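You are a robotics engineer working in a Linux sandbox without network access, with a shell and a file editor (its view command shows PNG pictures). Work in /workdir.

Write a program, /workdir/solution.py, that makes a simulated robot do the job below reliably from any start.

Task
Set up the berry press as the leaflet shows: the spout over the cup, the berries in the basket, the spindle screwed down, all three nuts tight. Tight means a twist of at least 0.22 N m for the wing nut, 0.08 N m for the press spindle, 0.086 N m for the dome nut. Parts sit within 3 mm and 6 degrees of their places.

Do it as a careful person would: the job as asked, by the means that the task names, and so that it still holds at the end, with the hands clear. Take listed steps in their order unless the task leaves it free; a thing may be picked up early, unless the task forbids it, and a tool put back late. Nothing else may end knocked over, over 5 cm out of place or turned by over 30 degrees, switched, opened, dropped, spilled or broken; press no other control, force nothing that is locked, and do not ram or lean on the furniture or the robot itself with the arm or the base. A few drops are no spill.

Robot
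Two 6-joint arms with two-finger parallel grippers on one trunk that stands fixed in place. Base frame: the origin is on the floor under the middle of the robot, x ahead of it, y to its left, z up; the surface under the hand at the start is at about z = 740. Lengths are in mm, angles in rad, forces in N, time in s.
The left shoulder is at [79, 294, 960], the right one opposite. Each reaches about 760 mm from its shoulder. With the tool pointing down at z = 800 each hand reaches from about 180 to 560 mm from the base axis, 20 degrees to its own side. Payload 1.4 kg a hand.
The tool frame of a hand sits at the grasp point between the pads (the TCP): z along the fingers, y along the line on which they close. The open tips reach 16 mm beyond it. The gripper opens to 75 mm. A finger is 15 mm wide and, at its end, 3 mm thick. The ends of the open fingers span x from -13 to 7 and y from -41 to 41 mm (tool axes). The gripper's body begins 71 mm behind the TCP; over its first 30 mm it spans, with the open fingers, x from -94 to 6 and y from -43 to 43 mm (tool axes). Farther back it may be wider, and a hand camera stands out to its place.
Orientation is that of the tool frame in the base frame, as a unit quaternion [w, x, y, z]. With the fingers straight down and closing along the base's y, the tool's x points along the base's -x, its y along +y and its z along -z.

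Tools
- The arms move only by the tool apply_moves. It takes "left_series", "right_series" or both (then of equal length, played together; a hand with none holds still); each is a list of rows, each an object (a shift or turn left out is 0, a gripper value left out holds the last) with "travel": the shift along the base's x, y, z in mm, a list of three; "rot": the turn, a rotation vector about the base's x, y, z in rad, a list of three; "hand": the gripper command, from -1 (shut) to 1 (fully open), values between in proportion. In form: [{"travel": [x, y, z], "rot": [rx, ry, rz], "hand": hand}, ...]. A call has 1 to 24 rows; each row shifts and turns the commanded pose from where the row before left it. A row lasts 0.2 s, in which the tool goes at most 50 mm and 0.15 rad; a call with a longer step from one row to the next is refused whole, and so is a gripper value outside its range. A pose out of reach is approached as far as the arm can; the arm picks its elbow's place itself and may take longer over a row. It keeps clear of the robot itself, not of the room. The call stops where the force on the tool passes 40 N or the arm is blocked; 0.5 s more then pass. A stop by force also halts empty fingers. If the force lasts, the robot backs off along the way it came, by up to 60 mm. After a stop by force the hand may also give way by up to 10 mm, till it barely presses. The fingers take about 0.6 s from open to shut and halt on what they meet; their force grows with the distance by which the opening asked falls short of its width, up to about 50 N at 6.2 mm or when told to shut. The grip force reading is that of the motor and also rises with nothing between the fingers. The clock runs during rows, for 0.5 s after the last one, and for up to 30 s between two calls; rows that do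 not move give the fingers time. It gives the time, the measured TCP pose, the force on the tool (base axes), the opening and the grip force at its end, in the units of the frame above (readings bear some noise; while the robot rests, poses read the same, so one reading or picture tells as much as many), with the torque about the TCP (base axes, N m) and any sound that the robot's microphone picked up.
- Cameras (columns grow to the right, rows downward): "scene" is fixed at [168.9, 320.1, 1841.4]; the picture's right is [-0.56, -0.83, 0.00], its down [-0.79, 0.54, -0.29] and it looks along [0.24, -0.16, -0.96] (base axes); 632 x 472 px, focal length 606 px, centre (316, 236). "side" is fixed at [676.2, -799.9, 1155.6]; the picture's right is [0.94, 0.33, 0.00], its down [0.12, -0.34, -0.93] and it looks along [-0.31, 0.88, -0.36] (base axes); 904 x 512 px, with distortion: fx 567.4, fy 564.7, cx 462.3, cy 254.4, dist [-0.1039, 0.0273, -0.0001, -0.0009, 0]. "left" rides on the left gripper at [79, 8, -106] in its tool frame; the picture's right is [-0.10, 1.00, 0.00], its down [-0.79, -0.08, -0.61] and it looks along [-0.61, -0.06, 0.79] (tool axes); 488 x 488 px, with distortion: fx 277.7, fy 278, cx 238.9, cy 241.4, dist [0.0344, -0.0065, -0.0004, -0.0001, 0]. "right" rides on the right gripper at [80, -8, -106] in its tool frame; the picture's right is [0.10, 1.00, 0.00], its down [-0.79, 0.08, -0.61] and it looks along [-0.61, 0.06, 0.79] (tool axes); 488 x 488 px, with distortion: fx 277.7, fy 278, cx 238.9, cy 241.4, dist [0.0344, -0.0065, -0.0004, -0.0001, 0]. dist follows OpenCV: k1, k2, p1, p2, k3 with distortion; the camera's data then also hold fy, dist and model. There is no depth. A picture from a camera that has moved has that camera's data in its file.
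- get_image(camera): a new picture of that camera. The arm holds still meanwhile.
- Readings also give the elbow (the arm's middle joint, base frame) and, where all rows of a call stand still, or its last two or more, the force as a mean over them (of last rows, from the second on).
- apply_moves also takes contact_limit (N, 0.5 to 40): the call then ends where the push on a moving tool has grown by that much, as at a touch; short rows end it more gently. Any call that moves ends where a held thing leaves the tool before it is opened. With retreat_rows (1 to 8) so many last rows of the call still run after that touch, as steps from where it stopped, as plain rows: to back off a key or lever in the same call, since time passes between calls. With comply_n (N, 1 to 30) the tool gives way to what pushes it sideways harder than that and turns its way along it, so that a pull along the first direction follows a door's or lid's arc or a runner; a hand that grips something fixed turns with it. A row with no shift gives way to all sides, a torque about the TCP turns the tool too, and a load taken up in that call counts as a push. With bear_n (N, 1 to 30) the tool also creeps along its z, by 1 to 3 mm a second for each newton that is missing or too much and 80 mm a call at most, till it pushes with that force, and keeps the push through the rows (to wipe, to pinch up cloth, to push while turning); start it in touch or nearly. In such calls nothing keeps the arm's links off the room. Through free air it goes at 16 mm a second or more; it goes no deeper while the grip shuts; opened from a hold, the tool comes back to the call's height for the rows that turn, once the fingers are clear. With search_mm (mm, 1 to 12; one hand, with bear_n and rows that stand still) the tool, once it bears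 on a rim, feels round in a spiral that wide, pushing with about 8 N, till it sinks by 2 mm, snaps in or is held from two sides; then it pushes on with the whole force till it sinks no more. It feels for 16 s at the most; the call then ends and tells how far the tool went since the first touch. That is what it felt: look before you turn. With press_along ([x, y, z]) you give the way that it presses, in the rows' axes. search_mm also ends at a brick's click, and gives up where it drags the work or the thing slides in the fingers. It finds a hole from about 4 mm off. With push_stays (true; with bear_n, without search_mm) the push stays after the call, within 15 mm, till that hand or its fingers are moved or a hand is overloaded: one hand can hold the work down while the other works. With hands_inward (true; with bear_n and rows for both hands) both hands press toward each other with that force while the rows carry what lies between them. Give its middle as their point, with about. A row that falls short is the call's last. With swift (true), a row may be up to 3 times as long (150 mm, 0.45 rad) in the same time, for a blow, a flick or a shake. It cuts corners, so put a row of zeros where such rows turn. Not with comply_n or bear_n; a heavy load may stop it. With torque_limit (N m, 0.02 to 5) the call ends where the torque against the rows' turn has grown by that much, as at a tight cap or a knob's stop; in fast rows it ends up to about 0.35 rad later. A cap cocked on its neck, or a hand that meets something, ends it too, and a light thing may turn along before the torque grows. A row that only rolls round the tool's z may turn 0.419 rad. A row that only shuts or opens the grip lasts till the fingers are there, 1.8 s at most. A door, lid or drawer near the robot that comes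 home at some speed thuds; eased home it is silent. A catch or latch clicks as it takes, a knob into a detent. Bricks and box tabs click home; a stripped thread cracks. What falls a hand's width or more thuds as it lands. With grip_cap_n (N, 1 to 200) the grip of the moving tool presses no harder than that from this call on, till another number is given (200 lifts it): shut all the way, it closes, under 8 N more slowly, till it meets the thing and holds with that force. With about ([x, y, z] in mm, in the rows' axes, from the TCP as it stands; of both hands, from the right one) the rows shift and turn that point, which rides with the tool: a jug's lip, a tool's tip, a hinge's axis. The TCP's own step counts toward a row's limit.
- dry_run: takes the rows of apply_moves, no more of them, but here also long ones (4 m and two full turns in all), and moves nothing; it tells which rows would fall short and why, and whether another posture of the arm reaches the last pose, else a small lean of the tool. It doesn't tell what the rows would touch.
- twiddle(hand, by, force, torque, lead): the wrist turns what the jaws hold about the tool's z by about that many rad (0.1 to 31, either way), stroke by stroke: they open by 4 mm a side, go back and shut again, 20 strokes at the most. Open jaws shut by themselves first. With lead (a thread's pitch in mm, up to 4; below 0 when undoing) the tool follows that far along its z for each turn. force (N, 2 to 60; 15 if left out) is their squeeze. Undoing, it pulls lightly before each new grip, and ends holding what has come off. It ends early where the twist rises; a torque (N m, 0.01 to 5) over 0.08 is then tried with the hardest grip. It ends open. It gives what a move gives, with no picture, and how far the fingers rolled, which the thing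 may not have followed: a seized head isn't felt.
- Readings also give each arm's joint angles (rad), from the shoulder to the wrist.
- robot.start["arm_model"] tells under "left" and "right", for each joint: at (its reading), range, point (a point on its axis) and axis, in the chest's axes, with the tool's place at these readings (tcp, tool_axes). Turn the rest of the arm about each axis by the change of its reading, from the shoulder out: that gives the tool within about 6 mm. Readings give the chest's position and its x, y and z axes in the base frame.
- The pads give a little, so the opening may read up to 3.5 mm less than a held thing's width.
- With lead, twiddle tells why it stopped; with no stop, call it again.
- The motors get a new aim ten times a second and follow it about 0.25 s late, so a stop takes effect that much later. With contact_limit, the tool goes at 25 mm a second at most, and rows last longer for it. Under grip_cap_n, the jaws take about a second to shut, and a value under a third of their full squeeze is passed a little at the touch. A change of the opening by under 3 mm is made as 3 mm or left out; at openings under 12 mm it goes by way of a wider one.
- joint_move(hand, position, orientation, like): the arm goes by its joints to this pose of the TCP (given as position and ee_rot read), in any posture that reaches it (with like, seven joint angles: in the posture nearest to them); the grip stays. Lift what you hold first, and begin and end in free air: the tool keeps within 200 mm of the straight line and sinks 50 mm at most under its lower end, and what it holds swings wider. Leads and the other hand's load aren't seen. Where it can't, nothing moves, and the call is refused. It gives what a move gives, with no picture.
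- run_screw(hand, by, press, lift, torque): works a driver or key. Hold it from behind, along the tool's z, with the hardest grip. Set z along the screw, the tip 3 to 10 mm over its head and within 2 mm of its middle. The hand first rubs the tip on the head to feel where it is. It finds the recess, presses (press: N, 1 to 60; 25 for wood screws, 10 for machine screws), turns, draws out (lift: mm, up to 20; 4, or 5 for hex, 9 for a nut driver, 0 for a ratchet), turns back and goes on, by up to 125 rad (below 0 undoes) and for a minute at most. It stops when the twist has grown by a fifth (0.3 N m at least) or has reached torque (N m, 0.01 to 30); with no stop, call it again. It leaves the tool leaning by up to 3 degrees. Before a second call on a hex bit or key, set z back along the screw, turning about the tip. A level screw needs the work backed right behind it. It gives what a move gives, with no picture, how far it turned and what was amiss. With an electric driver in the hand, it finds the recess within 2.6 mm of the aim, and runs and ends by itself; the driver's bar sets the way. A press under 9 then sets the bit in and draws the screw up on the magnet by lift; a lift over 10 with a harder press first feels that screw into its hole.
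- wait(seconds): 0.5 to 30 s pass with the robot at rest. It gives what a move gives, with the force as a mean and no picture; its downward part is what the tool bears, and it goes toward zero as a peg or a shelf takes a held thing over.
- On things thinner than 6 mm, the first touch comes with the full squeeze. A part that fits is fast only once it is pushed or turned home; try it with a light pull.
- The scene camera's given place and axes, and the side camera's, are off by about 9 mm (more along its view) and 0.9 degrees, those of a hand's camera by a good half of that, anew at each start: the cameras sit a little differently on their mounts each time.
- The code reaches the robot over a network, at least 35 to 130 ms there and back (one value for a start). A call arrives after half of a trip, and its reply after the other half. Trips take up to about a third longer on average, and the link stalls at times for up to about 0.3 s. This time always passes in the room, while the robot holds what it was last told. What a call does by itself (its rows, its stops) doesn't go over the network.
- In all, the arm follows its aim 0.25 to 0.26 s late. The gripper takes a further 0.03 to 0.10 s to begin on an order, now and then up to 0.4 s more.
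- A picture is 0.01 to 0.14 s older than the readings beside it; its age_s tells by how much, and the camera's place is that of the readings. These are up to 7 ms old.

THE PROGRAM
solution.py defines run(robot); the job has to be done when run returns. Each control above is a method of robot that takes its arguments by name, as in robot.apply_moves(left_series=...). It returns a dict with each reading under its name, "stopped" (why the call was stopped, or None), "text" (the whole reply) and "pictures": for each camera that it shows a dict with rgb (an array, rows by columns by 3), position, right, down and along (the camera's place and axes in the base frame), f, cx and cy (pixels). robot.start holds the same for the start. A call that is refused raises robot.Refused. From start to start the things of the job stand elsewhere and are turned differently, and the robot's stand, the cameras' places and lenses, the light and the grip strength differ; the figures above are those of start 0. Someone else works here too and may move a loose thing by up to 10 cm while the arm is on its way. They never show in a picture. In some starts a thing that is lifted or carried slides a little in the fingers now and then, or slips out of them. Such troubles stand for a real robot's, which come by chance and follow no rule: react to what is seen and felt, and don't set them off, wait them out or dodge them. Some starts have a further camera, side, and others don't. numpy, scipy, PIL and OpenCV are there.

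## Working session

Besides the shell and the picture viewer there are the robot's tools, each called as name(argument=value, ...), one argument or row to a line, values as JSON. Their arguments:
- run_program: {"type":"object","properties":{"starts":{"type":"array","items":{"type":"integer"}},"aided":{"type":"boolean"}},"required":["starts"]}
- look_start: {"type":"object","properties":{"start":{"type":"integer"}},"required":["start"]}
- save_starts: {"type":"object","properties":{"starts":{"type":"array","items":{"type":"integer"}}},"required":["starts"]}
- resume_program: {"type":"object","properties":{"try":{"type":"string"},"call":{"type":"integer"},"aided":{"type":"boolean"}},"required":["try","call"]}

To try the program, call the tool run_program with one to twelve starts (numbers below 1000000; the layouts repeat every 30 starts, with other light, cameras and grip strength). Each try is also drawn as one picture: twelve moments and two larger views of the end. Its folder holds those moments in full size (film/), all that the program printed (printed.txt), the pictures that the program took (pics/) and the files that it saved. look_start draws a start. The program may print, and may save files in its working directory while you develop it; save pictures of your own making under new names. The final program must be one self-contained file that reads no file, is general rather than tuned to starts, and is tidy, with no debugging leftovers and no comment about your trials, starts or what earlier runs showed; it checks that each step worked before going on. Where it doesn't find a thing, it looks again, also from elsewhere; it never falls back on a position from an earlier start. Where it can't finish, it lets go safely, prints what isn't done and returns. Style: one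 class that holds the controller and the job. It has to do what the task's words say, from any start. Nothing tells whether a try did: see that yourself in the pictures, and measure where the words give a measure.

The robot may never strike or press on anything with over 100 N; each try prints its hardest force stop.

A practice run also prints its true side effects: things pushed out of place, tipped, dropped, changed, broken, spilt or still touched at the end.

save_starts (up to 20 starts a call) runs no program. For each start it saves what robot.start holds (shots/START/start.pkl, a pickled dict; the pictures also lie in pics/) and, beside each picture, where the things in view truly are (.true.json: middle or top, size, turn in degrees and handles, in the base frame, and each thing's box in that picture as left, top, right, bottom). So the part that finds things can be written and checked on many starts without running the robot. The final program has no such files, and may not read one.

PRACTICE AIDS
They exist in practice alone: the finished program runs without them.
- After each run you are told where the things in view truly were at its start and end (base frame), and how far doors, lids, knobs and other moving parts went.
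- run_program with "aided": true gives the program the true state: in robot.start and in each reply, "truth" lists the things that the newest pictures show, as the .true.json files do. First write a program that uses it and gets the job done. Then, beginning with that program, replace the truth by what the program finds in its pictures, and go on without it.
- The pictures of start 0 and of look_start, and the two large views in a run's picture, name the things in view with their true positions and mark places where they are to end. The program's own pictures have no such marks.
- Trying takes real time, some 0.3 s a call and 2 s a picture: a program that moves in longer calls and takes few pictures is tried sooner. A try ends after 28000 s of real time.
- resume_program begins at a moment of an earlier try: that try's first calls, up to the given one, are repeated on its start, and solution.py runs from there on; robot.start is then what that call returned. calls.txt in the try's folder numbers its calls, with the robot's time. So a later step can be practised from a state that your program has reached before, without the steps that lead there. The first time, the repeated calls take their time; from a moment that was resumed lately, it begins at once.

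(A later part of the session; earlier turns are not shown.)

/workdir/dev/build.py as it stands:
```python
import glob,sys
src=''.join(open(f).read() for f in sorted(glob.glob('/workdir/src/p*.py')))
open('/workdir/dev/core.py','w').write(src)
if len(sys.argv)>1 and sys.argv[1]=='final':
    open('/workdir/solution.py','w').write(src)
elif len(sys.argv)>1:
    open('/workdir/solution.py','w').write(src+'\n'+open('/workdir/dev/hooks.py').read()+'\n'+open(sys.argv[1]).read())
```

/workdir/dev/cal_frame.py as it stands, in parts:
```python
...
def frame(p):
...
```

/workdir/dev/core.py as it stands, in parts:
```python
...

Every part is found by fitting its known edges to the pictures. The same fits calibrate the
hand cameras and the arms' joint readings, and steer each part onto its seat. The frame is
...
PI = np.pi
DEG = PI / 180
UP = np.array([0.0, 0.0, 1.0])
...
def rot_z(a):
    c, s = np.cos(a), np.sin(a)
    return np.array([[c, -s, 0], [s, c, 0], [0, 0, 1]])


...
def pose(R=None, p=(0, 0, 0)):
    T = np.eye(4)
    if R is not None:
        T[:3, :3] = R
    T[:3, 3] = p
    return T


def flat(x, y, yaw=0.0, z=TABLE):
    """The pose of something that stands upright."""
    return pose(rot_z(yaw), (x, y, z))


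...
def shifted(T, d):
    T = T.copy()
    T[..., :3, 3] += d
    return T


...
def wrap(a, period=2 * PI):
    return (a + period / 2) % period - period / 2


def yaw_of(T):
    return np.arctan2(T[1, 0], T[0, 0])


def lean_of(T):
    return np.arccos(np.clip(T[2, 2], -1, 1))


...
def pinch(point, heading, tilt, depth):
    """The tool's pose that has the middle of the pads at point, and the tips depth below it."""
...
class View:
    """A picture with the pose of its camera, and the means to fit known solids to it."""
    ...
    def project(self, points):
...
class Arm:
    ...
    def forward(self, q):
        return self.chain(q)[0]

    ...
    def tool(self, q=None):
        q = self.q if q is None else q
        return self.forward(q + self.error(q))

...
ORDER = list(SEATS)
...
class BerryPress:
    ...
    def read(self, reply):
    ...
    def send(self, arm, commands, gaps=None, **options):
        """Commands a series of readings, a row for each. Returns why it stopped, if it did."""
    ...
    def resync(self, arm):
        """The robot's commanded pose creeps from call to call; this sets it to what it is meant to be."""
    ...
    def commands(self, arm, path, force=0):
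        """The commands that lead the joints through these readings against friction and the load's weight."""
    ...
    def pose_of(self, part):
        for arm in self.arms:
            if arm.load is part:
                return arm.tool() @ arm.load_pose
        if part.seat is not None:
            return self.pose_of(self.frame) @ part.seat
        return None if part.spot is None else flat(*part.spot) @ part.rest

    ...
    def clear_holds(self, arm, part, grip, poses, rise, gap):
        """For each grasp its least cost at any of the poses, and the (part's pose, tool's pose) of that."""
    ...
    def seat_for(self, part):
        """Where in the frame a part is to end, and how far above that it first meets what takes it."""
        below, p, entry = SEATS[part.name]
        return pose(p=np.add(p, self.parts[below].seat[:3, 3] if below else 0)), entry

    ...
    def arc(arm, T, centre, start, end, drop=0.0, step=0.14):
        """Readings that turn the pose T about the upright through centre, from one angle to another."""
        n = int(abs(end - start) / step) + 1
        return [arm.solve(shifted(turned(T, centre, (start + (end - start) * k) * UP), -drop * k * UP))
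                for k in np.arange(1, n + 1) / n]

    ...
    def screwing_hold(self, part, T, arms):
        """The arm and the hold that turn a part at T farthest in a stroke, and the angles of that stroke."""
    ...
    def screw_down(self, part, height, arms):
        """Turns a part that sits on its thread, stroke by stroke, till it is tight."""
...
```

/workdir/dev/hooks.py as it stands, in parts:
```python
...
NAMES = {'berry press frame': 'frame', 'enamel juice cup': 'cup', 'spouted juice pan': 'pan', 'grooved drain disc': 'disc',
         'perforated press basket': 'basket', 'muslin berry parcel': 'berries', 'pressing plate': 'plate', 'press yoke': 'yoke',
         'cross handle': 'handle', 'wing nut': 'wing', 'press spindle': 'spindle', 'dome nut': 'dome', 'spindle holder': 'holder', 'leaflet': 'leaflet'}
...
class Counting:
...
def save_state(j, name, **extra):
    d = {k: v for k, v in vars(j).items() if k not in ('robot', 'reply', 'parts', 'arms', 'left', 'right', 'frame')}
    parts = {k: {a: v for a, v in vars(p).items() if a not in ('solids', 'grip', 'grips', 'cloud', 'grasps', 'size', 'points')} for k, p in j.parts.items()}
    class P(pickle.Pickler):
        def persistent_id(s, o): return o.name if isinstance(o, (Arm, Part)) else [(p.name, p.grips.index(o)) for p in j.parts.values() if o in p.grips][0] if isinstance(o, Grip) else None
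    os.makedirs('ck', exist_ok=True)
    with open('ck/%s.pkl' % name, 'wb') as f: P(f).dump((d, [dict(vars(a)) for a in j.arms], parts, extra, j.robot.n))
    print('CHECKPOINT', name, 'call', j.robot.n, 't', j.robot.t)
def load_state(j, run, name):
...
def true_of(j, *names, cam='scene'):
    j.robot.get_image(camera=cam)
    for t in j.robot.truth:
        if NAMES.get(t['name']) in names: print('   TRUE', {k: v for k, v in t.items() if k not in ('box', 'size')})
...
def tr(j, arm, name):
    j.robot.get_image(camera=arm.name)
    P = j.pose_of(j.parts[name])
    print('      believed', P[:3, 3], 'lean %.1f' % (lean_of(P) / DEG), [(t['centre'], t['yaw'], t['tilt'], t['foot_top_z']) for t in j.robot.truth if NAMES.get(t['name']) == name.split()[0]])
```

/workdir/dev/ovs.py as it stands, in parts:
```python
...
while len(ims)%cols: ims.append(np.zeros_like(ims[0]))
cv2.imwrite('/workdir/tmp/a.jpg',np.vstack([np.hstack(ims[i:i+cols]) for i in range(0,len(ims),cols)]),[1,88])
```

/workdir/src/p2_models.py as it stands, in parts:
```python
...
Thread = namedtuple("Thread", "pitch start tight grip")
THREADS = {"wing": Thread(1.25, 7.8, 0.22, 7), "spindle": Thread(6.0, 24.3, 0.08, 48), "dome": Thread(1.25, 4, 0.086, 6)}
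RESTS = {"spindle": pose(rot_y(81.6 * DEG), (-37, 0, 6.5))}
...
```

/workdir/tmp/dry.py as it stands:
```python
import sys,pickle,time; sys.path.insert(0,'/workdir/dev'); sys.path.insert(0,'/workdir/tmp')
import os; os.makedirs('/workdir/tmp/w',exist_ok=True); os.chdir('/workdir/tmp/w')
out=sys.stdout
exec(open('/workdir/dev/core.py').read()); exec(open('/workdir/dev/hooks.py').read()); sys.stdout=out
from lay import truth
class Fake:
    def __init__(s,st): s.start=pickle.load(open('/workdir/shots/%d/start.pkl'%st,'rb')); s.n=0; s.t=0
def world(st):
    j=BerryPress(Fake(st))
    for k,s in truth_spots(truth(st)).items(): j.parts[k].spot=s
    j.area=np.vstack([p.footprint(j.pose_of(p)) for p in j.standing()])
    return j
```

```bash
cd /workdir
sed -i 's/"dome": Thread(1.25, 4, 0.086, 6)/"dome": Thread(1.25, 7.9, 0.086, 6)/' src/p2_models.py
cat > dev/t_b.py <<'E'
def run(robot):
    robot = Counting(robot); j = BerryPress(robot); e = load_state(j, '037_start3', 'dome_in')
    part = j.parts['dome']
    for a in j.arms: j.resync(a)
    old = j.tighten
    def tighten(arm, *a):
        r = old(arm, *a); tr(j, arm, 'dome'); return r
    j.tighten = tighten
    j.screw_down(part, 7.9, j.arms)
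    save_state(j, 'dome_done')
    true_of(j, 'dome', 'handle', 'spindle', 'wing')
E
python3 dev/build.py dev/t_b.py
```

```text
(no output)
```

resume_program(
  try="037_start3",
  call=511,
  aided=true,
)

```text
start 3: the program crashed; ended at 1246 s after 78 calls; force stops 0; side effects: none; picture: runs/038_start3/film.png
truly, at the start (base frame, mm): berry press frame middle [349.0, 38.0, 830.0], turned -3.0 degrees; enamel juice cup middle [533.0, 85.0, 757.0], turned -149.0 degrees; spouted juice pan middle [486.0, 301.0, 750.0], turned -91.0 degrees; grooved drain disc middle [346.0, 197.0, 745.0], turned 151.0 degrees; perforated press basket middle [282.0, 436.0, 774.0], turned -135.0 degrees; muslin berry parcel middle [468.0, 419.0, 761.0], turned -73.0 degrees; pressing plate middle [450.0, -276.0, 756.0], turned 24.0 degrees; press yoke middle [547.0, -153.0, 750.0], turned 107.0 degrees; cross handle middle [637.0, 37.0, 745.0], turned 99.0 degrees; wing nut middle [590.0, -360.0, 750.0], turned 31.0 degrees; wing nut middle [252.0, -229.0, 750.0], turned -120.0 degrees; press spindle middle [680.0, -113.0, 751.0], turned 18.0 degrees; dome nut middle [378.0, -286.0, 750.0], turned 36.0 degrees; spindle holder middle [445.0, -110.0, 753.0], turned -90.0 degrees; leaflet middle [723.0, 338.0, 873.0], turned -89.0 degrees
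truly, at the end (base frame, mm): berry press frame middle [349.0, 38.0, 830.0], turned -3.0 degrees; enamel juice cup middle [345.0, -19.0, 769.0], turned 148.0 degrees; spouted juice pan middle [349.0, 57.0, 802.0], turned -3.0 degrees; perforated press basket middle [348.0, 73.0, 830.0], turned 176.0 degrees; pressing plate middle [348.0, 72.0, 864.0], turned 71.0 degrees; press yoke middle [351.0, 72.0, 902.0], turned -3.0 degrees; cross handle middle [352.0, 72.0, 943.0], turned 86.0 degrees; wing nut middle [271.0, 77.0, 918.0], turned 40.0 degrees; wing nut middle [430.0, 68.0, 918.0], turned -49.0 degrees; press spindle middle [351.0, 72.0, 918.0], turned -140.0 degrees; dome nut middle [351.0, 72.0, 958.0], turned 12.0 degrees; spindle holder middle [445.0, -110.0, 753.0], turned -90.0 degrees
Traceback (most recent call last):
  File "solution.py", line 1469, in run
    save_state(j, 'dome_done')
    ~~~~~~~~~~^^^^^^^^^^^^^^^^
  File "solution.py", line 1423, in save_state
    with open('ck/%s.pkl' % name, 'wb') as f: P(f).dump((d, [dict(vars(a)) for a in j.arms], parts, extra, j.robot.n))
                                              ~~~~~~~~~^^^^^^^^^^^^^^^^^^^^^^^^^^^^^^^^^^^^^^^^^^^^^^^^^^^^^^^^^^^^^^^
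AttributeError: Can't get local object 'run.<locals>.tighten'
```

```bash
cd /workdir && cut -c1-200 runs/038_start3/out.txt | head -120
```

```text
SCREW dome left lean -15 -204.3944970962432 5.6055029037568085
   land [ 0.17 -0.57  0.58]
   regrip 17.8 1056.8
   stroke -181 -204 0.05 None 740.0 -2.0338247744286946
      believed [350.15  71.78 955.91] lean 0.0 [([351.0, 72.0, 964.0], -116.0, 0, [954.0, 974.0])]
   land [0.56 1.29 2.46]
   land [-0.33 -0.58 -1.43]
   regrip 17.8 1076.6
   stroke -181 -204 0.09 None 740.0 -1.433796236252192
      believed [350.15  71.78 955.91] lean 0.0 [([351.0, 72.0, 963.0], 58.0, 0, [953.0, 973.0])]
   land [0.96 1.1  2.12]
   land [-1.34 -0.88 -2.45]
   land [ 1.48 -0.17  0.51]
   regrip 17.5 1098.9
   stroke -180 -204 0.08 None 740.0 -2.0891448694698056
      believed [350.15  71.78 955.91] lean 0.0 [([351.0, 72.0, 962.0], -129.0, 0, [953.0, 972.0])]
   land [0.96 1.2  1.5 ]
   regrip 17.2 1116.7
   stroke -181 -204 0.06 None 740.0 -2.40152644246632
      believed [350.15  71.78 955.91] lean 0.0 [([351.0, 72.0, 962.0], 43.0, 0, [952.0, 972.0])]
   land [0.78 0.59 2.47]
   land [-0.12 -1.16 -1.93]
   regrip 16.8 1136.5
   stroke -181 -204 0.07 None 740.0 0.9993121165765615
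      believed [350.15  71.78 955.91] lean 0.0 [([351.0, 72.0, 961.0], -143.0, 0, [951.0, 971.0])]
   land [1.47 1.3  3.22]
   land [-0.92 -0.7  -1.83]
   regrip 17.0 1156.0
   stroke -181 -204 0.08 None 740.0 0.8009775565642485
      believed [350.15  71.78 955.91] lean 0.0 [([351.0, 72.0, 961.0], 32.0, 0, [951.0, 970.0])]
   land [0.46 0.91 0.7 ]
   regrip 17.5 1174.2
   stroke -181 -204 0.03 None 740.0 -1.2729269180133542
      believed [350.15  71.78 955.91] lean 0.0 [([351.0, 72.0, 960.0], -153.0, 0, [950.0, 970.0])]
   land [-0.24  1.57  1.3 ]
   regrip 17.5 1192.9
   stroke -181 -204 0.05 None 740.0 -1.9899469151010862
      believed [350.15  71.78 955.91] lean 0.0 [([351.0, 72.0, 959.0], 21.0, 0, [949.0, 969.0])]
   land [-0.03  1.08  1.36]
   regrip 17.8 1211.5
   stroke -181 -204 0.04 None 740.0 -1.9310233457281356
      believed [350.15  71.78 955.91] lean 0.0 [([351.0, 72.0, 959.0], -166.0, 0, [949.0, 968.0])]
   land [-0.24  1.67  0.44]
   regrip 17.5 1230.1
   !! call 582 apply_moves stopped: stopped in row 24 (left hand): the torque grew by the amount asked; the commanded pose is now the measured one
   stroke -170 -204 -0.06 stopped in row 24 (left hand): the torque grew by the amount asked; th 740.0 -1.137627569004394
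      step 0.16
      step 0.28
      step 0.35
      believed [350.15  71.78 955.91] lean 0.0 [([351.0, 72.0, 958.0], 12.0, 0, [948.0, 968.0])]
```

View /workdir/runs/038_start3/film.png

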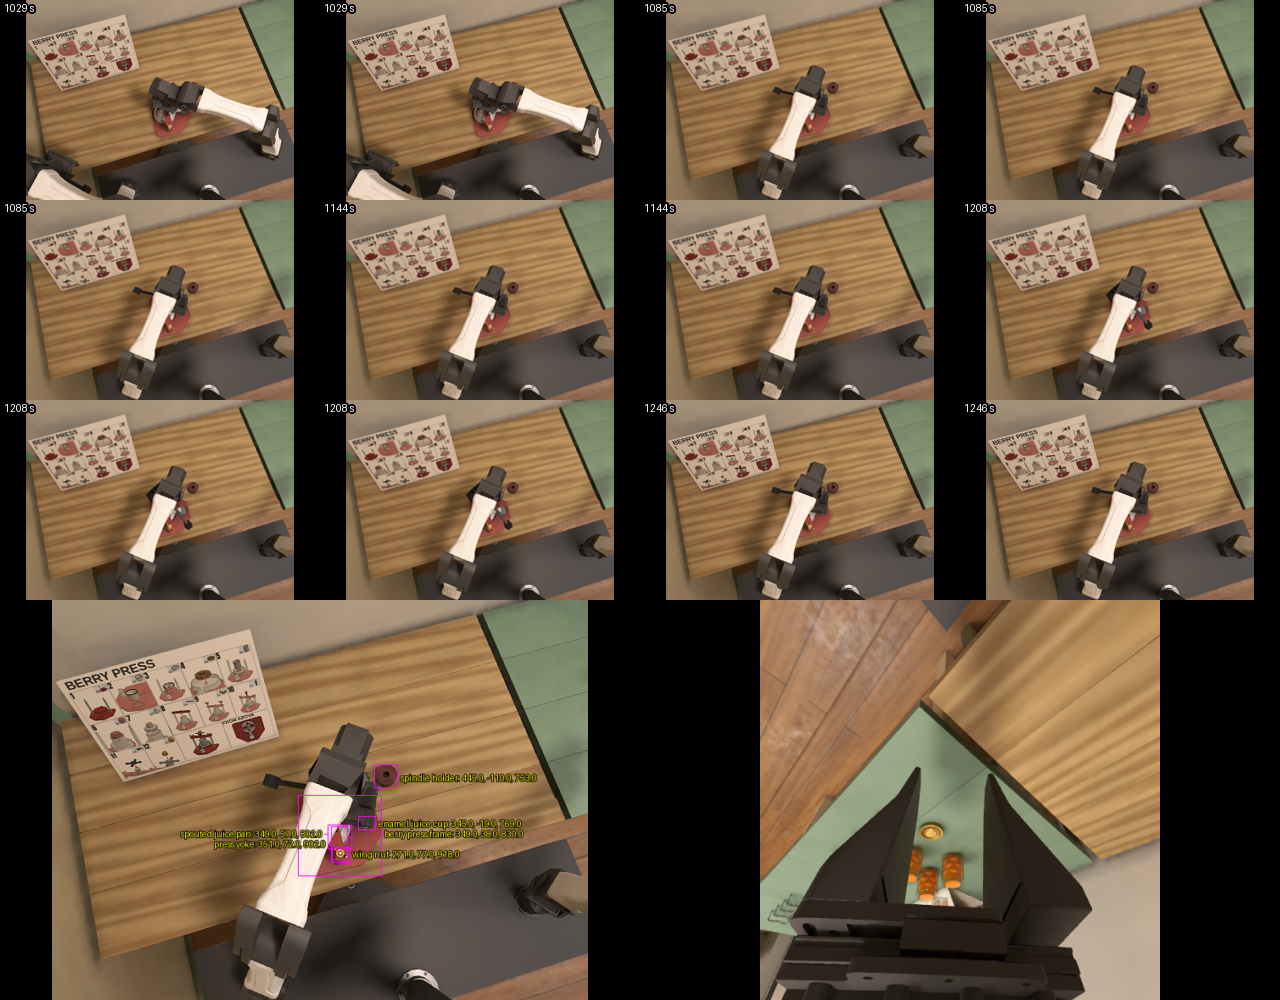

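```bash
cd /workdir && tail -12 runs/038_start3/calls.txt | cut -c1-150; grep -n "" runs/035_start3/calls.txt | tail -14 | cut -c1-150; tail -22 runs/035_start3/out.txt | cut -c1-160
```

```text
578 1221.2 s apply_moves
579 1226.6 s apply_moves
580 1228.9 s apply_moves
581 1230.1 s apply_moves
582 1239.1 s apply_moves
583 1240.0 s apply_moves
584 1241.0 s apply_moves
585 1242.0 s apply_moves
586 1242.0 s get_image
587 1243.2 s apply_moves
588 1243.9 s joint_move
589 1245.5 s apply_moves
455:455 957.0 s get_image
456:456 962.3 s apply_moves
457:457 965.1 s apply_moves
458:458 966.2 s apply_moves
459:459 972.2 s apply_moves
460:460 973.2 s apply_moves
461:461 974.1 s apply_moves
462:462 975.1 s apply_moves
463:463 976.0 s apply_moves
464:464 977.0 s apply_moves
465:465 978.1 s apply_moves
466:466 978.2 s get_image
467:467 979.0 s joint_move
468:468 980.7 s apply_moves
   stroke -163 -195 0.07 None 740.0 -4.931049002582768
STROKE 3 gap 24.8 turns 2.44 [351.0, 72.0, 930.0] 176.0 [893.0, 967.0] [('pressing plate', [848.0, 880.0])] 896.1 435
CHECKPOINT s3 call 436 t 896.9
   land [0.11 0.26 0.57]
   stroke -163 -195 0.05 None 740.0 -3.518123817628748
STROKE 4 gap 24.5 turns 3.06 [351.0, 72.0, 926.0] -12.0 [889.0, 963.0] [('pressing plate', [848.0, 880.0])] 916.8 442
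   land [-0.29  1.3   0.81]
   stroke -163 -195 0.05 None 740.0 -3.6147982086329193
STROKE 5 gap 24.5 turns 3.67 [351.0, 72.0, 923.0] 160.0 [886.0, 960.0] [('pressing plate', [848.0, 880.0])] 936.0 448
   land [0.21 1.81 0.3 ]
   stroke -163 -195 0.04 None 740.0 -3.1356749523072267
STROKE 6 gap 24.8 turns 4.28 [351.0, 72.0, 920.0] -28.0 [883.0, 957.0] [('pressing plate', [848.0, 880.0])] 956.9 455
   land [0.84 1.31 2.47]
   !! call 459 apply_moves stopped: stopped in row 14 (left hand): the torque grew by the amount asked; the commanded pose is now the measured one
   stroke -73 -195 -0.16 stopped in row 14 (left hand): the torque grew by the amount asked; th 740.0 -3.906098879122851
      step 0.18
      step 0.16
      step 0.2
      step 0.19
      step 0.51
STROKE 7 gap 24.5 turns 4.59 [351.0, 72.0, 918.0] -140.0 [881.0, 955.0] [('pressing plate', [848.0, 880.0])] 978.1 466
CHECKPOINT spindle_done call 468 t 980.7
```

```bash
cd /workdir && cat > dev/t_b.py <<'E'
def run(robot):
    robot = Counting(robot); j = BerryPress(robot); e = load_state(j, '037_start3', 'dome_in')
    j.read(robot.start); arm = j.left; part = j.parts['dome']
    for a in j.arms: a.command = a.forward(a.q)
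    j.resync(arm); T = arm.tool(); centre = np.array([*(T @ inv(pinch(np.array([0, 0, 6.]), 0, 15 * DEG, 3)))[:2, 3], 950]); print(centre, j.pose_of(part)[:3, 3])
    for k in range(16):
        j.send(arm, j.commands(arm, j.arc(arm, T, centre, -0.04 * k, -0.04 * (k + 1), 0, 0.03)))
        robot.get_image(camera='left'); d = {NAMES.get(t['name']): t for t in robot.truth}
        print(k, j.reply['left_moment'], 'turned %.3f' % wrap(yaw_of(arm.tool()) - yaw_of(T)), [(n, d[n]['yaw'], d[n]['foot_top_z']) for n in ('dome', 'spindle', 'handle', 'frame') if n in d])
E
python3 dev/build.py dev/t_b.py
```

```text
(no output)
```

resume_program(
  try="038_start3",
  call=585,
  aided=true,
)

```text
start 3: the program ran to its end; ended at 1259 s after 33 calls; force stops 0; side effects: bp dome is still touched; picture: runs/039_start3/film.png
truly, at the start (base frame, mm): berry press frame middle [349.0, 38.0, 830.0], turned -3.0 degrees; enamel juice cup middle [533.0, 85.0, 757.0], turned -149.0 degrees; spouted juice pan middle [486.0, 301.0, 750.0], turned -91.0 degrees; grooved drain disc middle [346.0, 197.0, 745.0], turned 151.0 degrees; perforated press basket middle [282.0, 436.0, 774.0], turned -135.0 degrees; muslin berry parcel middle [468.0, 419.0, 761.0], turned -73.0 degrees; pressing plate middle [450.0, -276.0, 756.0], turned 24.0 degrees; press yoke middle [547.0, -153.0, 750.0], turned 107.0 degrees; cross handle middle [637.0, 37.0, 745.0], turned 99.0 degrees; wing nut middle [590.0, -360.0, 750.0], turned 31.0 degrees; wing nut middle [252.0, -229.0, 750.0], turned -120.0 degrees; press spindle middle [680.0, -113.0, 751.0], turned 18.0 degrees; dome nut middle [378.0, -286.0, 750.0], turned 36.0 degrees; spindle holder middle [445.0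, -110.0, 753.0], turned -90.0 degrees; leaflet middle [723.0, 338.0, 873.0], turned -89.0 degrees
truly, at the end (base frame, mm): berry press frame middle [349.0, 38.0, 830.0], turned -3.0 degrees; enamel juice cup middle [345.0, -19.0, 769.0], turned 148.0 degrees; spouted juice pan middle [349.0, 57.0, 802.0], turned -3.0 degrees; perforated press basket middle [348.0, 73.0, 830.0], turned 176.0 degrees; pressing plate middle [348.0, 72.0, 864.0], turned 71.0 degrees; press yoke middle [351.0, 72.0, 902.0], turned -3.0 degrees; cross handle middle [352.0, 72.0, 943.0], turned 83.0 degrees; wing nut middle [271.0, 77.0, 918.0], turned 40.0 degrees; wing nut middle [430.0, 68.0, 918.0], turned -49.0 degrees; press spindle middle [351.0, 72.0, 918.0], turned -140.0 degrees; dome nut middle [351.0, 72.0, 958.0], turned 3.0 degrees; spindle holder middle [445.0, -110.0, 753.0], turned -90.0 degrees
```

```bash
cd /workdir && cut -c1-220 runs/039_start3/out.txt | head -30
```

```text
[351.21  73.02 950.  ] [350.15  71.78 955.91]
0 [-0.07, -0.11, 0.29] turned -0.011 [('dome', 11.0, [948.0, 968.0]), ('spindle', -140.0, [881.0, 955.0]), ('handle', 86.0, [937.0, 948.0]), ('frame', -3.0, [740.0, 921.0])]
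1 [-0.04, -0.14, 0.44] turned -0.046 [('dome', 9.0, [948.0, 968.0]), ('spindle', -140.0, [881.0, 955.0]), ('handle', 86.0, [937.0, 948.0]), ('frame', -3.0, [740.0, 921.0])]
2 [0.01, -0.08, 0.4] turned -0.080 [('dome', 7.0, [948.0, 968.0]), ('spindle', -140.0, [881.0, 955.0]), ('handle', 85.0, [937.0, 948.0]), ('frame', -3.0, [740.0, 921.0])]
3 [-0.02, -0.02, 0.41] turned -0.119 [('dome', 6.0, [948.0, 968.0]), ('spindle', -140.0, [881.0, 955.0]), ('handle', 85.0, [937.0, 948.0]), ('frame', -3.0, [740.0, 921.0])]
4 [0.0, 0.03, 0.44] turned -0.158 [('dome', 6.0, [948.0, 968.0]), ('spindle', -140.0, [881.0, 955.0]), ('handle', 85.0, [937.0, 948.0]), ('frame', -3.0, [740.0, 921.0])]
5 [-0.06, -0.11, 0.43] turned -0.202 [('dome', 5.0, [948.0, 968.0]), ('spindle', -140.0, [881.0, 955.0]), ('handle', 84.0, [937.0, 948.0]), ('frame', -3.0, [740.0, 921.0])]
6 [0.03, 0.02, 0.36] turned -0.247 [('dome', 5.0, [948.0, 968.0]), ('spindle', -140.0, [881.0, 955.0]), ('handle', 84.0, [937.0, 948.0]), ('frame', -3.0, [740.0, 921.0])]
7 [-0.03, -0.03, 0.29] turned -0.284 [('dome', 4.0, [948.0, 968.0]), ('spindle', -140.0, [881.0, 955.0]), ('handle', 84.0, [937.0, 948.0]), ('frame', -3.0, [740.0, 921.0])]
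8 [-0.03, -0.09, 0.25] turned -0.329 [('dome', 4.0, [948.0, 968.0]), ('spindle', -140.0, [881.0, 955.0]), ('handle', 83.0, [937.0, 948.0]), ('frame', -3.0, [740.0, 921.0])]
9 [0.0, 0.08, 0.29] turned -0.373 [('dome', 4.0, [948.0, 968.0]), ('spindle', -140.0, [881.0, 955.0]), ('handle', 83.0, [937.0, 948.0]), ('frame', -3.0, [740.0, 921.0])]
10 [-0.05, -0.01, 0.18] turned -0.416 [('dome', 4.0, [948.0, 968.0]), ('spindle', -140.0, [881.0, 955.0]), ('handle', 83.0, [937.0, 948.0]), ('frame', -3.0, [740.0, 921.0])]
11 [-0.12, -0.11, 0.19] turned -0.462 [('dome', 4.0, [948.0, 968.0]), ('spindle', -140.0, [881.0, 955.0]), ('handle', 83.0, [937.0, 948.0]), ('frame', -3.0, [740.0, 921.0])]
12 [-0.07, 0.03, 0.14] turned -0.502 [('dome', 4.0, [948.0, 968.0]), ('spindle', -140.0, [881.0, 955.0]), ('handle', 83.0, [937.0, 948.0]), ('frame', -3.0, [740.0, 921.0])]
13 [-0.08, 0.04, 0.18] turned -0.548 [('dome', 4.0, [948.0, 968.0]), ('spindle', -140.0, [881.0, 955.0]), ('handle', 83.0, [937.0, 948.0]), ('frame', -3.0, [740.0, 921.0])]
14 [-0.06, 0.05, 0.15] turned -0.586 [('dome', 4.0, [948.0, 968.0]), ('spindle', -140.0, [881.0, 955.0]), ('handle', 83.0, [937.0, 948.0]), ('frame', -3.0, [740.0, 921.0])]
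15 [-0.03, 0.05, 0.21] turned -0.616 [('dome', 3.0, [948.0, 968.0]), ('spindle', -140.0, [881.0, 955.0]), ('handle', 83.0, [937.0, 948.0]), ('frame', -3.0, [740.0, 921.0])]
```

```bash
cd /workdir
python3 tmp/lay.py; ls tmp; cat tmp/far.py
```

```text
a.jpg
a.png
b.png
body.pkl
body.py
c.png
dry.py
far.py
far2.py
finger_cal.pkl
frame_cal.pkl
lay.png
lay.py
parts_cal.pkl
sc0.png
sc1.png
sc2.png
sc3.png
sc4.png
stiff.py
t1.py
t2.py
t3.py
w
exec(open('/workdir/tmp/dry.py').read())
for st in range(30):
    j=world(st); out=[]
    for n in ORDER:
        p=j.parts[n]
        if p.spot is None: out.append(n+' unseen'); continue
        res=[]
        for g in p.grips:
            r=[j.clear_holds(a,p,g,[j.pose_of(p)],p.lift(g),g.open) for a in j.arms]
            c=min(x[0].min() for x in r); res.append(c)
            if len(res)==1 and np.isfinite(c): break
        if len(res)>1 or not np.isfinite(res[0]): out.append('%s %s'%(n,np.round(res,1)))
    if out: print(st,out)
```

View /workdir/tmp/lay.png

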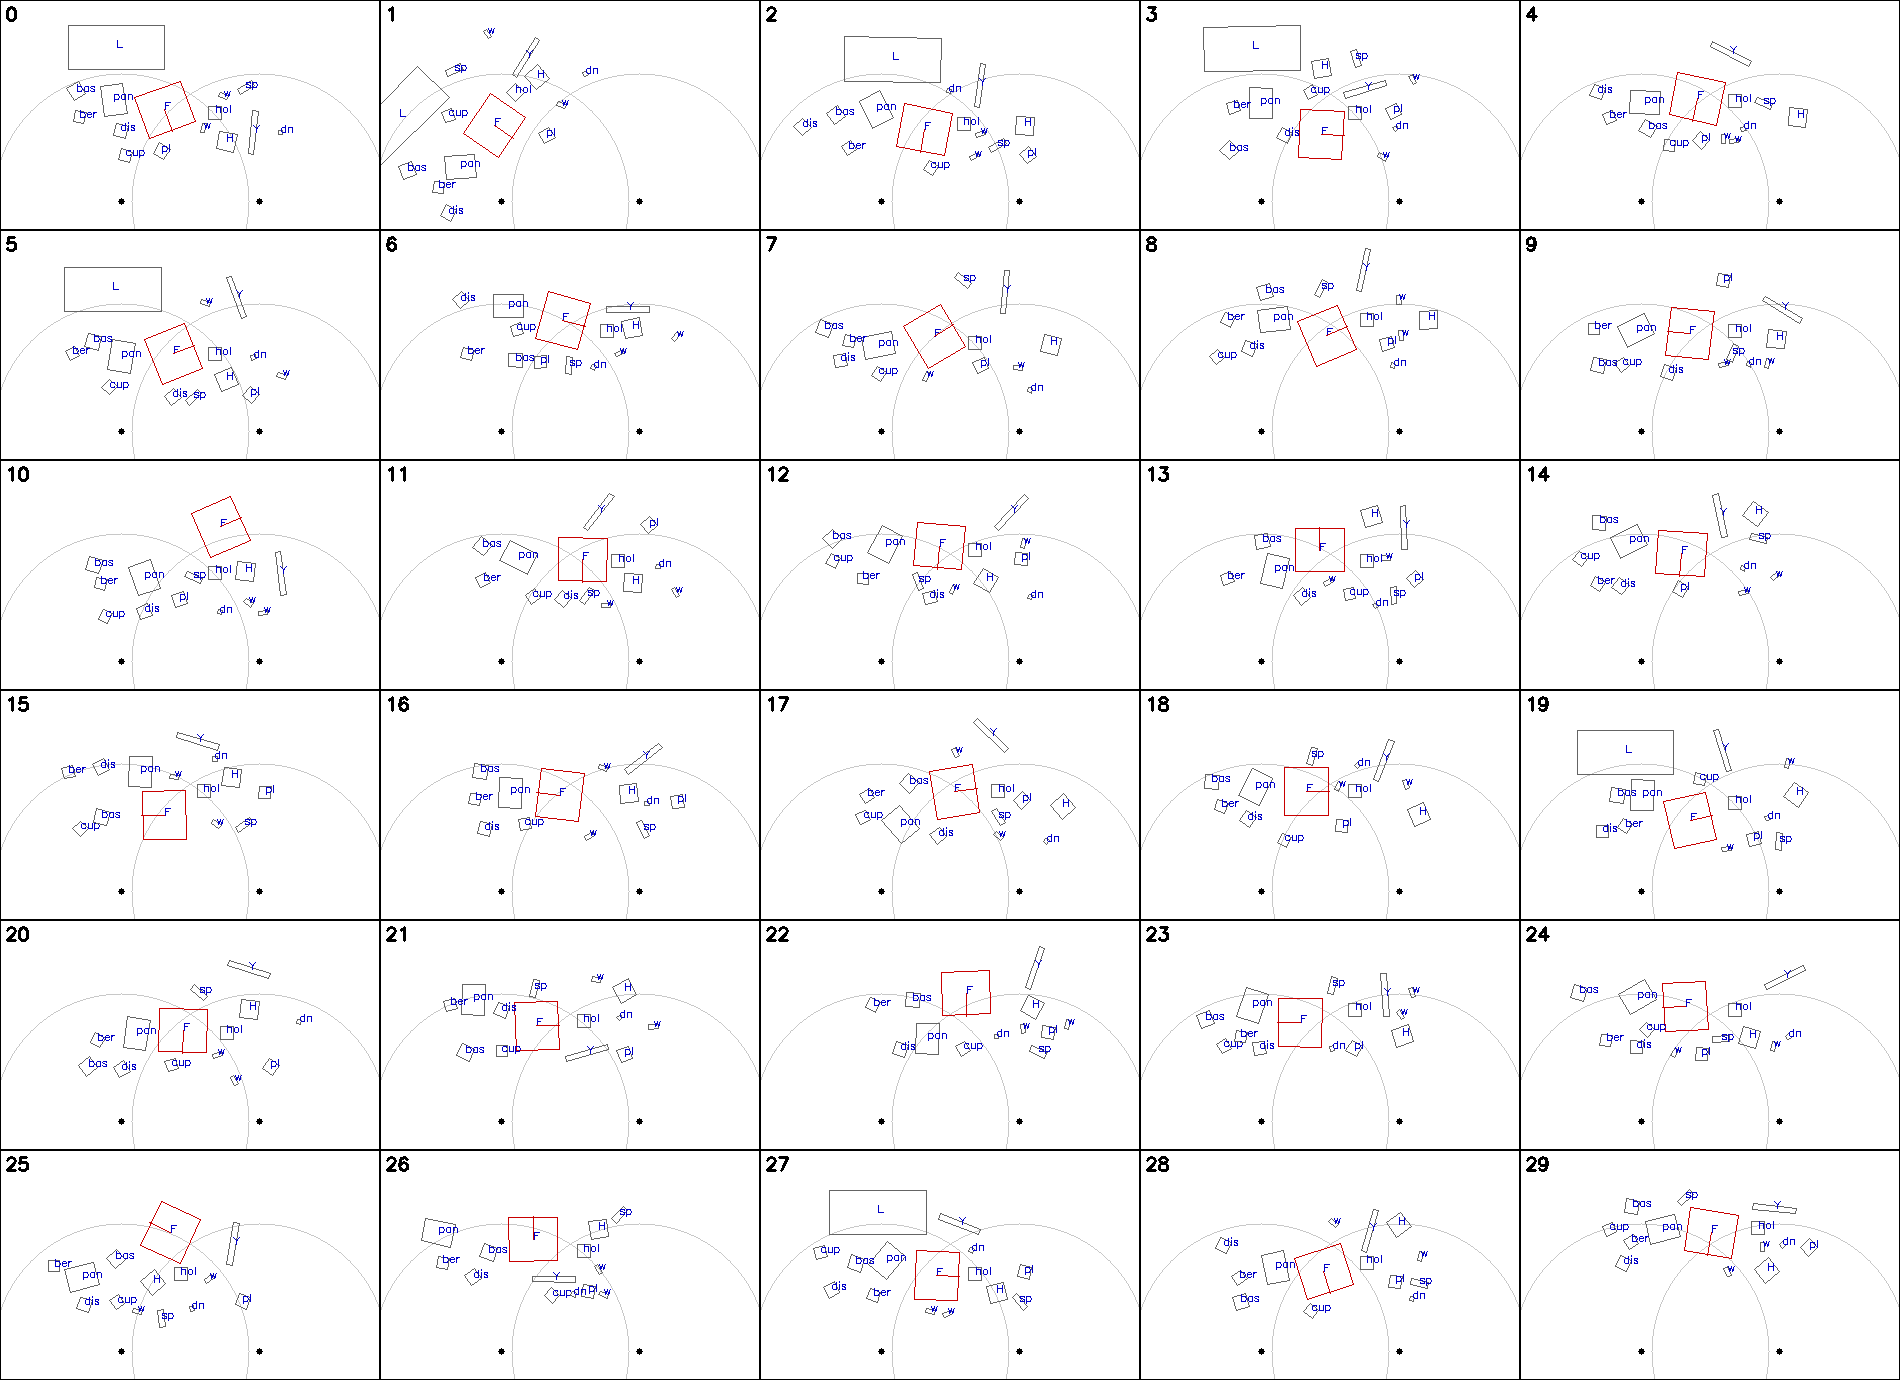

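```bash
cd /workdir && cat > tmp/reach.py <<'E'
exec(open('/workdir/tmp/dry.py').read())
j=world(3); arm=j.left
for p in j.parts.values(): p.spot=None
for name in ORDER[:7]: j.parts[name].seat=j.seat_for(j.parts[name])[0]
for name in ORDER[7:]:
    j.parts[name].seat=None
for name,z in (('wing 1',7.8),('spindle',24),('dome',7)):
    for n in ORDER[:ORDER.index(name)]: j.parts[n].seat=j.seat_for(j.parts[n])[0]
    part=j.parts[name]; row=[]
    for d in (200,250,300,350,380,400,420,440,460,480,500,520,550):
        seat=shifted(j.seat_for(part)[0],z*UP); b=-25*DEG
        c=arm.base[:2]+d*rot_z(b)[:2,0]
        yaw=b+PI/2; F=flat(*c,yaw); F=shifted(F,-(F[:3,:3]@seat[:3,3])*(1,1,0))
        j.frame.spot=np.array([*F[:2,3],yaw])
        a,hold,lo,hi=j.screwing_hold(part,F@seat,[arm])
        row.append('%d:%.0f@%.0f'%(d,(hi-lo)/DEG,180-lean_of(hold)/DEG))
    print(name,' '.join(row))
for name in ORDER:
    part=j.parts[name]
    for n in ORDER: j.parts[n].seat=None
    for n in ORDER[:ORDER.index(name)]: j.parts[n].seat=j.seat_for(j.parts[n])[0]
    for rel in ((0,45,90,135,180,270) if name in('cup','pan','yoke','handle') else (0,90)):
        row=[]
        for d in (250,300,350,400,450,500,550,580,610):
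            b=-25*DEG; c=arm.base[:2]+d*rot_z(b)[:2,0]; j.frame.spot=np.array([*c,b+rel*DEG])
            seat,entry=j.seat_for(part); low=entry-{"berries":24,"wing":3,"spindle":3,"dome":3}.get(part.kind,entry)
            yaws=np.arange(0,2*PI/part.turns-1e-6,15*DEG) if part.kind=='wing' else [0]
            poses=[j.pose_of(j.frame)@seat@pose(rot_z(y),low*UP) for y in yaws]
            least,holds=j.clear_holds(arm,part,part.grip,poses,entry-low+15,part.grip.width+9)
            if holds:
                t=holds[int(least.argmin())][1]; row.append('%d:%.1f@%.0f'%(d,least.min(),np.arctan2(-t[2,0],-t[2,2])/DEG))
            else: row.append('%d:--'%d)
        print(name,rel,' '.join(row))
E
python3 dev/build.py; python3 tmp/reach.py
```

```text
wing 1 200:220@15 250:220@15 300:220@15 350:220@15 380:230@15 400:230@15 420:220@15 440:210@10 460:160@15 480:150@26 500:140@33 520:130@33 550:90@33
spindle 200:220@15 250:220@15 300:220@15 350:220@15 380:210@15 400:210@10 420:170@15 440:160@26 460:150@33 480:140@33 500:130@33 520:110@33 550:70@33
dome 200:220@15 250:220@15 300:220@15 350:210@15 380:220@10 400:230@5 420:160@15 440:150@26 460:140@26 480:130@33 500:120@33 520:100@33 550:60@33
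cup 0 250:1.0@-0 300:1.0@-0 350:1.0@15 400:1.0@15 450:1.0@15 500:1.1@15 550:2.6@35 580:3.0@42 610:4.1@52
cup 45 250:0.9@15 300:0.8@15 350:0.8@15 400:0.9@15 450:0.9@15 500:1.4@25 550:2.6@35 580:-- 610:--
cup 90 250:0.8@15 300:0.8@15 350:0.8@15 400:0.8@15 450:1.1@25 500:1.7@35 550:-- 580:-- 610:--
cup 135 250:0.9@15 300:0.8@15 350:0.8@15 400:0.9@15 450:0.9@15 500:1.4@25 550:2.6@35 580:-- 610:--
cup 180 250:1.0@-0 300:1.0@-0 350:1.0@15 400:1.0@15 450:1.0@15 500:1.1@15 550:2.6@35 580:3.0@42 610:4.1@52
cup 270 250:1.8@-0 300:1.5@-0 350:1.2@15 400:0.9@15 450:0.8@15 500:0.8@15 550:0.8@15 580:0.8@15 610:0.9@15
pan 0 250:1.2@15 300:1.1@15 350:1.0@15 400:1.0@15 450:1.0@25 500:1.1@25 550:1.1@25 580:1.5@25 610:1.9@35
pan 45 250:1.2@-0 300:1.2@-0 350:1.1@15 400:1.1@15 450:1.1@25 500:1.1@25 550:1.1@25 580:1.2@25 610:1.6@35
pan 90 250:1.2@-0 300:1.2@-0 350:1.3@-0 400:1.2@25 450:1.2@25 500:1.2@25 550:1.3@25 580:1.4@25 610:1.7@35
pan 135 250:1.2@-0 300:1.2@-0 350:1.1@15 400:1.1@15 450:1.1@25 500:1.1@25 550:1.1@25 580:1.2@25 610:1.6@35
pan 180 250:1.2@15 300:1.1@15 350:1.0@15 400:1.0@15 450:1.0@25 500:1.1@25 550:1.1@25 580:1.5@25 610:1.9@35
pan 270 250:1.2@-0 300:1.2@-0 350:1.3@-0 400:1.4@15 450:1.5@15 500:1.6@35 550:1.6@35 580:1.6@35 610:1.7@35
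disc 0 250:1.9@15 300:1.8@15 350:1.8@15 400:1.8@15 450:1.8@25 500:1.9@25 550:2.0@25 580:2.6@25 610:3.0@35
disc 90 250:1.7@15 300:1.6@15 350:1.6@15 400:1.6@15 450:1.6@15 500:1.6@15 550:1.9@25 580:2.2@25 610:2.7@35
basket 0 250:0.9@15 300:0.8@15 350:0.7@15 400:0.8@15 450:0.8@15 500:0.9@15 550:1.2@25 580:1.9@35 610:2.2@35
basket 90 250:1.0@15 300:0.9@15 350:1.0@15 400:1.0@15 450:1.0@15 500:1.1@15 550:1.3@25 580:1.8@35 610:2.0@35
berries 0 250:1.2@15 300:1.2@15 350:1.2@15 400:1.2@15 450:1.3@15 500:1.4@25 550:1.6@25 580:2.0@35 610:2.5@42
berries 90 250:1.2@15 300:1.2@15 350:1.2@15 400:1.2@15 450:1.3@15 500:1.4@25 550:1.6@25 580:2.0@35 610:2.5@42
plate 0 250:1.4@15 300:1.4@15 350:1.4@15 400:1.4@15 450:1.4@15 500:1.6@15 550:1.8@25 580:2.1@35 610:2.8@42
plate 90 250:1.4@15 300:1.4@15 350:1.4@15 400:1.4@15 450:1.4@15 500:1.6@15 550:1.8@25 580:2.1@35 610:2.8@42
yoke 0 250:0.8@15 300:0.8@15 350:0.8@15 400:0.8@15 450:0.9@15 500:1.1@15 550:1.1@25 580:1.5@25 610:1.6@25
yoke 45 250:0.9@15 300:0.9@15 350:0.9@15 400:1.0@15 450:1.1@15 500:1.3@25 550:1.7@35 580:2.2@42 610:2.7@42
yoke 90 250:1.2@-0 300:1.2@15 350:1.3@-0 400:1.5@-0 450:3.0@-12 500:-- 550:-- 580:-- 610:--
yoke 135 250:0.9@15 300:0.9@15 350:0.9@15 400:1.0@15 450:1.1@15 500:1.3@25 550:1.7@35 580:2.2@42 610:2.7@42
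yoke 180 250:0.8@15 300:0.8@15 350:0.8@15 400:0.8@15 450:0.9@15 500:1.1@15 550:1.1@25 580:1.5@25 610:1.6@25
yoke 270 250:1.2@-0 300:1.2@15 350:1.3@-0 400:1.5@-0 450:3.0@-12 500:-- 550:-- 580:-- 610:--
wing 1 0 250:1.1@15 300:1.1@15 350:1.1@15 400:1.1@15 450:1.1@15 500:1.1@15 550:1.3@25 580:1.3@25 610:1.4@25
wing 1 90 250:1.1@15 300:1.1@15 350:1.1@15 400:1.1@15 450:1.2@15 500:1.3@25 550:1.8@35 580:2.1@35 610:2.5@42
wing 2 0 250:1.1@15 300:1.1@15 350:1.2@15 400:1.3@25 450:1.4@25 500:1.9@35 550:2.9@48 580:3.6@52 610:--
wing 2 90 250:1.1@15 300:1.1@15 350:1.1@15 400:1.1@15 450:1.2@15 500:1.3@25 550:1.8@35 580:2.1@35 610:2.5@42
spindle 0 250:2.4@46 300:2.4@46 350:2.3@46 400:2.3@46 450:2.2@46 500:2.2@46 550:2.2@46 580:2.3@46 610:2.4@46
spindle 90 250:2.4@46 300:2.4@46 350:2.3@46 400:2.3@46 450:2.2@46 500:2.2@46 550:2.2@46 580:2.3@46 610:2.4@46
handle 0 250:1.4@15 300:1.4@15 350:1.4@15 400:1.5@15 450:1.7@25 500:2.0@35 550:2.6@42 580:3.2@48 610:--
handle 45 250:1.2@15 300:1.2@15 350:1.3@15 400:1.3@15 450:1.4@25 500:1.5@25 550:1.9@35 580:2.4@42 610:2.9@48
handle 90 250:1.4@15 300:1.4@15 350:1.4@15 400:1.5@15 450:1.7@25 500:2.0@35 550:2.6@42 580:3.2@48 610:--
handle 135 250:1.2@15 300:1.2@15 350:1.3@15 400:1.3@15 450:1.4@25 500:1.5@25 550:1.9@35 580:2.4@42 610:2.9@48
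handle 180 250:1.4@15 300:1.4@15 350:1.4@15 400:1.5@15 450:1.7@25 500:2.0@35 550:2.6@42 580:3.2@48 610:--
handle 270 250:1.4@15 300:1.4@15 350:1.4@15 400:1.5@15 450:1.7@25 500:2.0@35 550:2.6@42 580:3.2@48 610:--
dome 0 250:1.2@15 300:1.1@15 350:1.2@15 400:1.2@15 450:1.3@25 500:1.4@25 550:1.8@35 580:2.3@42 610:2.8@48
dome 90 250:1.2@15 300:1.1@15 350:1.2@15 400:1.2@15 450:1.3@25 500:1.4@25 550:1.8@35 580:2.3@42 610:2.8@48
```

```bash
cd /workdir && cat > tmp/rect.py <<'E'
exec(open('/workdir/tmp/dry.py').read())
ims=[]
sts=[int(a) for a in sys.argv[1:]]
for st in sts:
    j=world(st); v=View(j.robot.start['pictures']['scene'])
    xs=np.arange(1100,-200,-3.);ys=np.arange(900,-900,-3.)
    P=np.stack([*np.meshgrid(xs,ys,indexing='ij'),np.full((len(xs),len(ys)),740.)],-1)
    im=cv2.remap(v.rgb[:,:,::-1],v.project(P).astype(np.float32),None,cv2.INTER_LINEAR)
    Q=lambda p:np.int32(np.c_[(900-p[:,1])/3,(1100-p[:,0])/3])
    cv2.polylines(im,[Q(j.area[ConvexHull(j.area).vertices])],True,(0,255,0))
    for a in j.arms: cv2.circle(im,tuple(Q(a.base[None])[0]),3,(0,0,255),-1)
    cv2.putText(im,str(st),(5,20),0,0.7,(255,255,255),2)
    ims.append(im)
cv2.imwrite('/workdir/tmp/a.jpg',np.vstack([np.hstack(ims[i:i+3]) for i in range(0,len(ims),3)]))
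E
python3 tmp/rect.py 0 1 6 10 22 25 28 29 5
```

```text
(no output)
```

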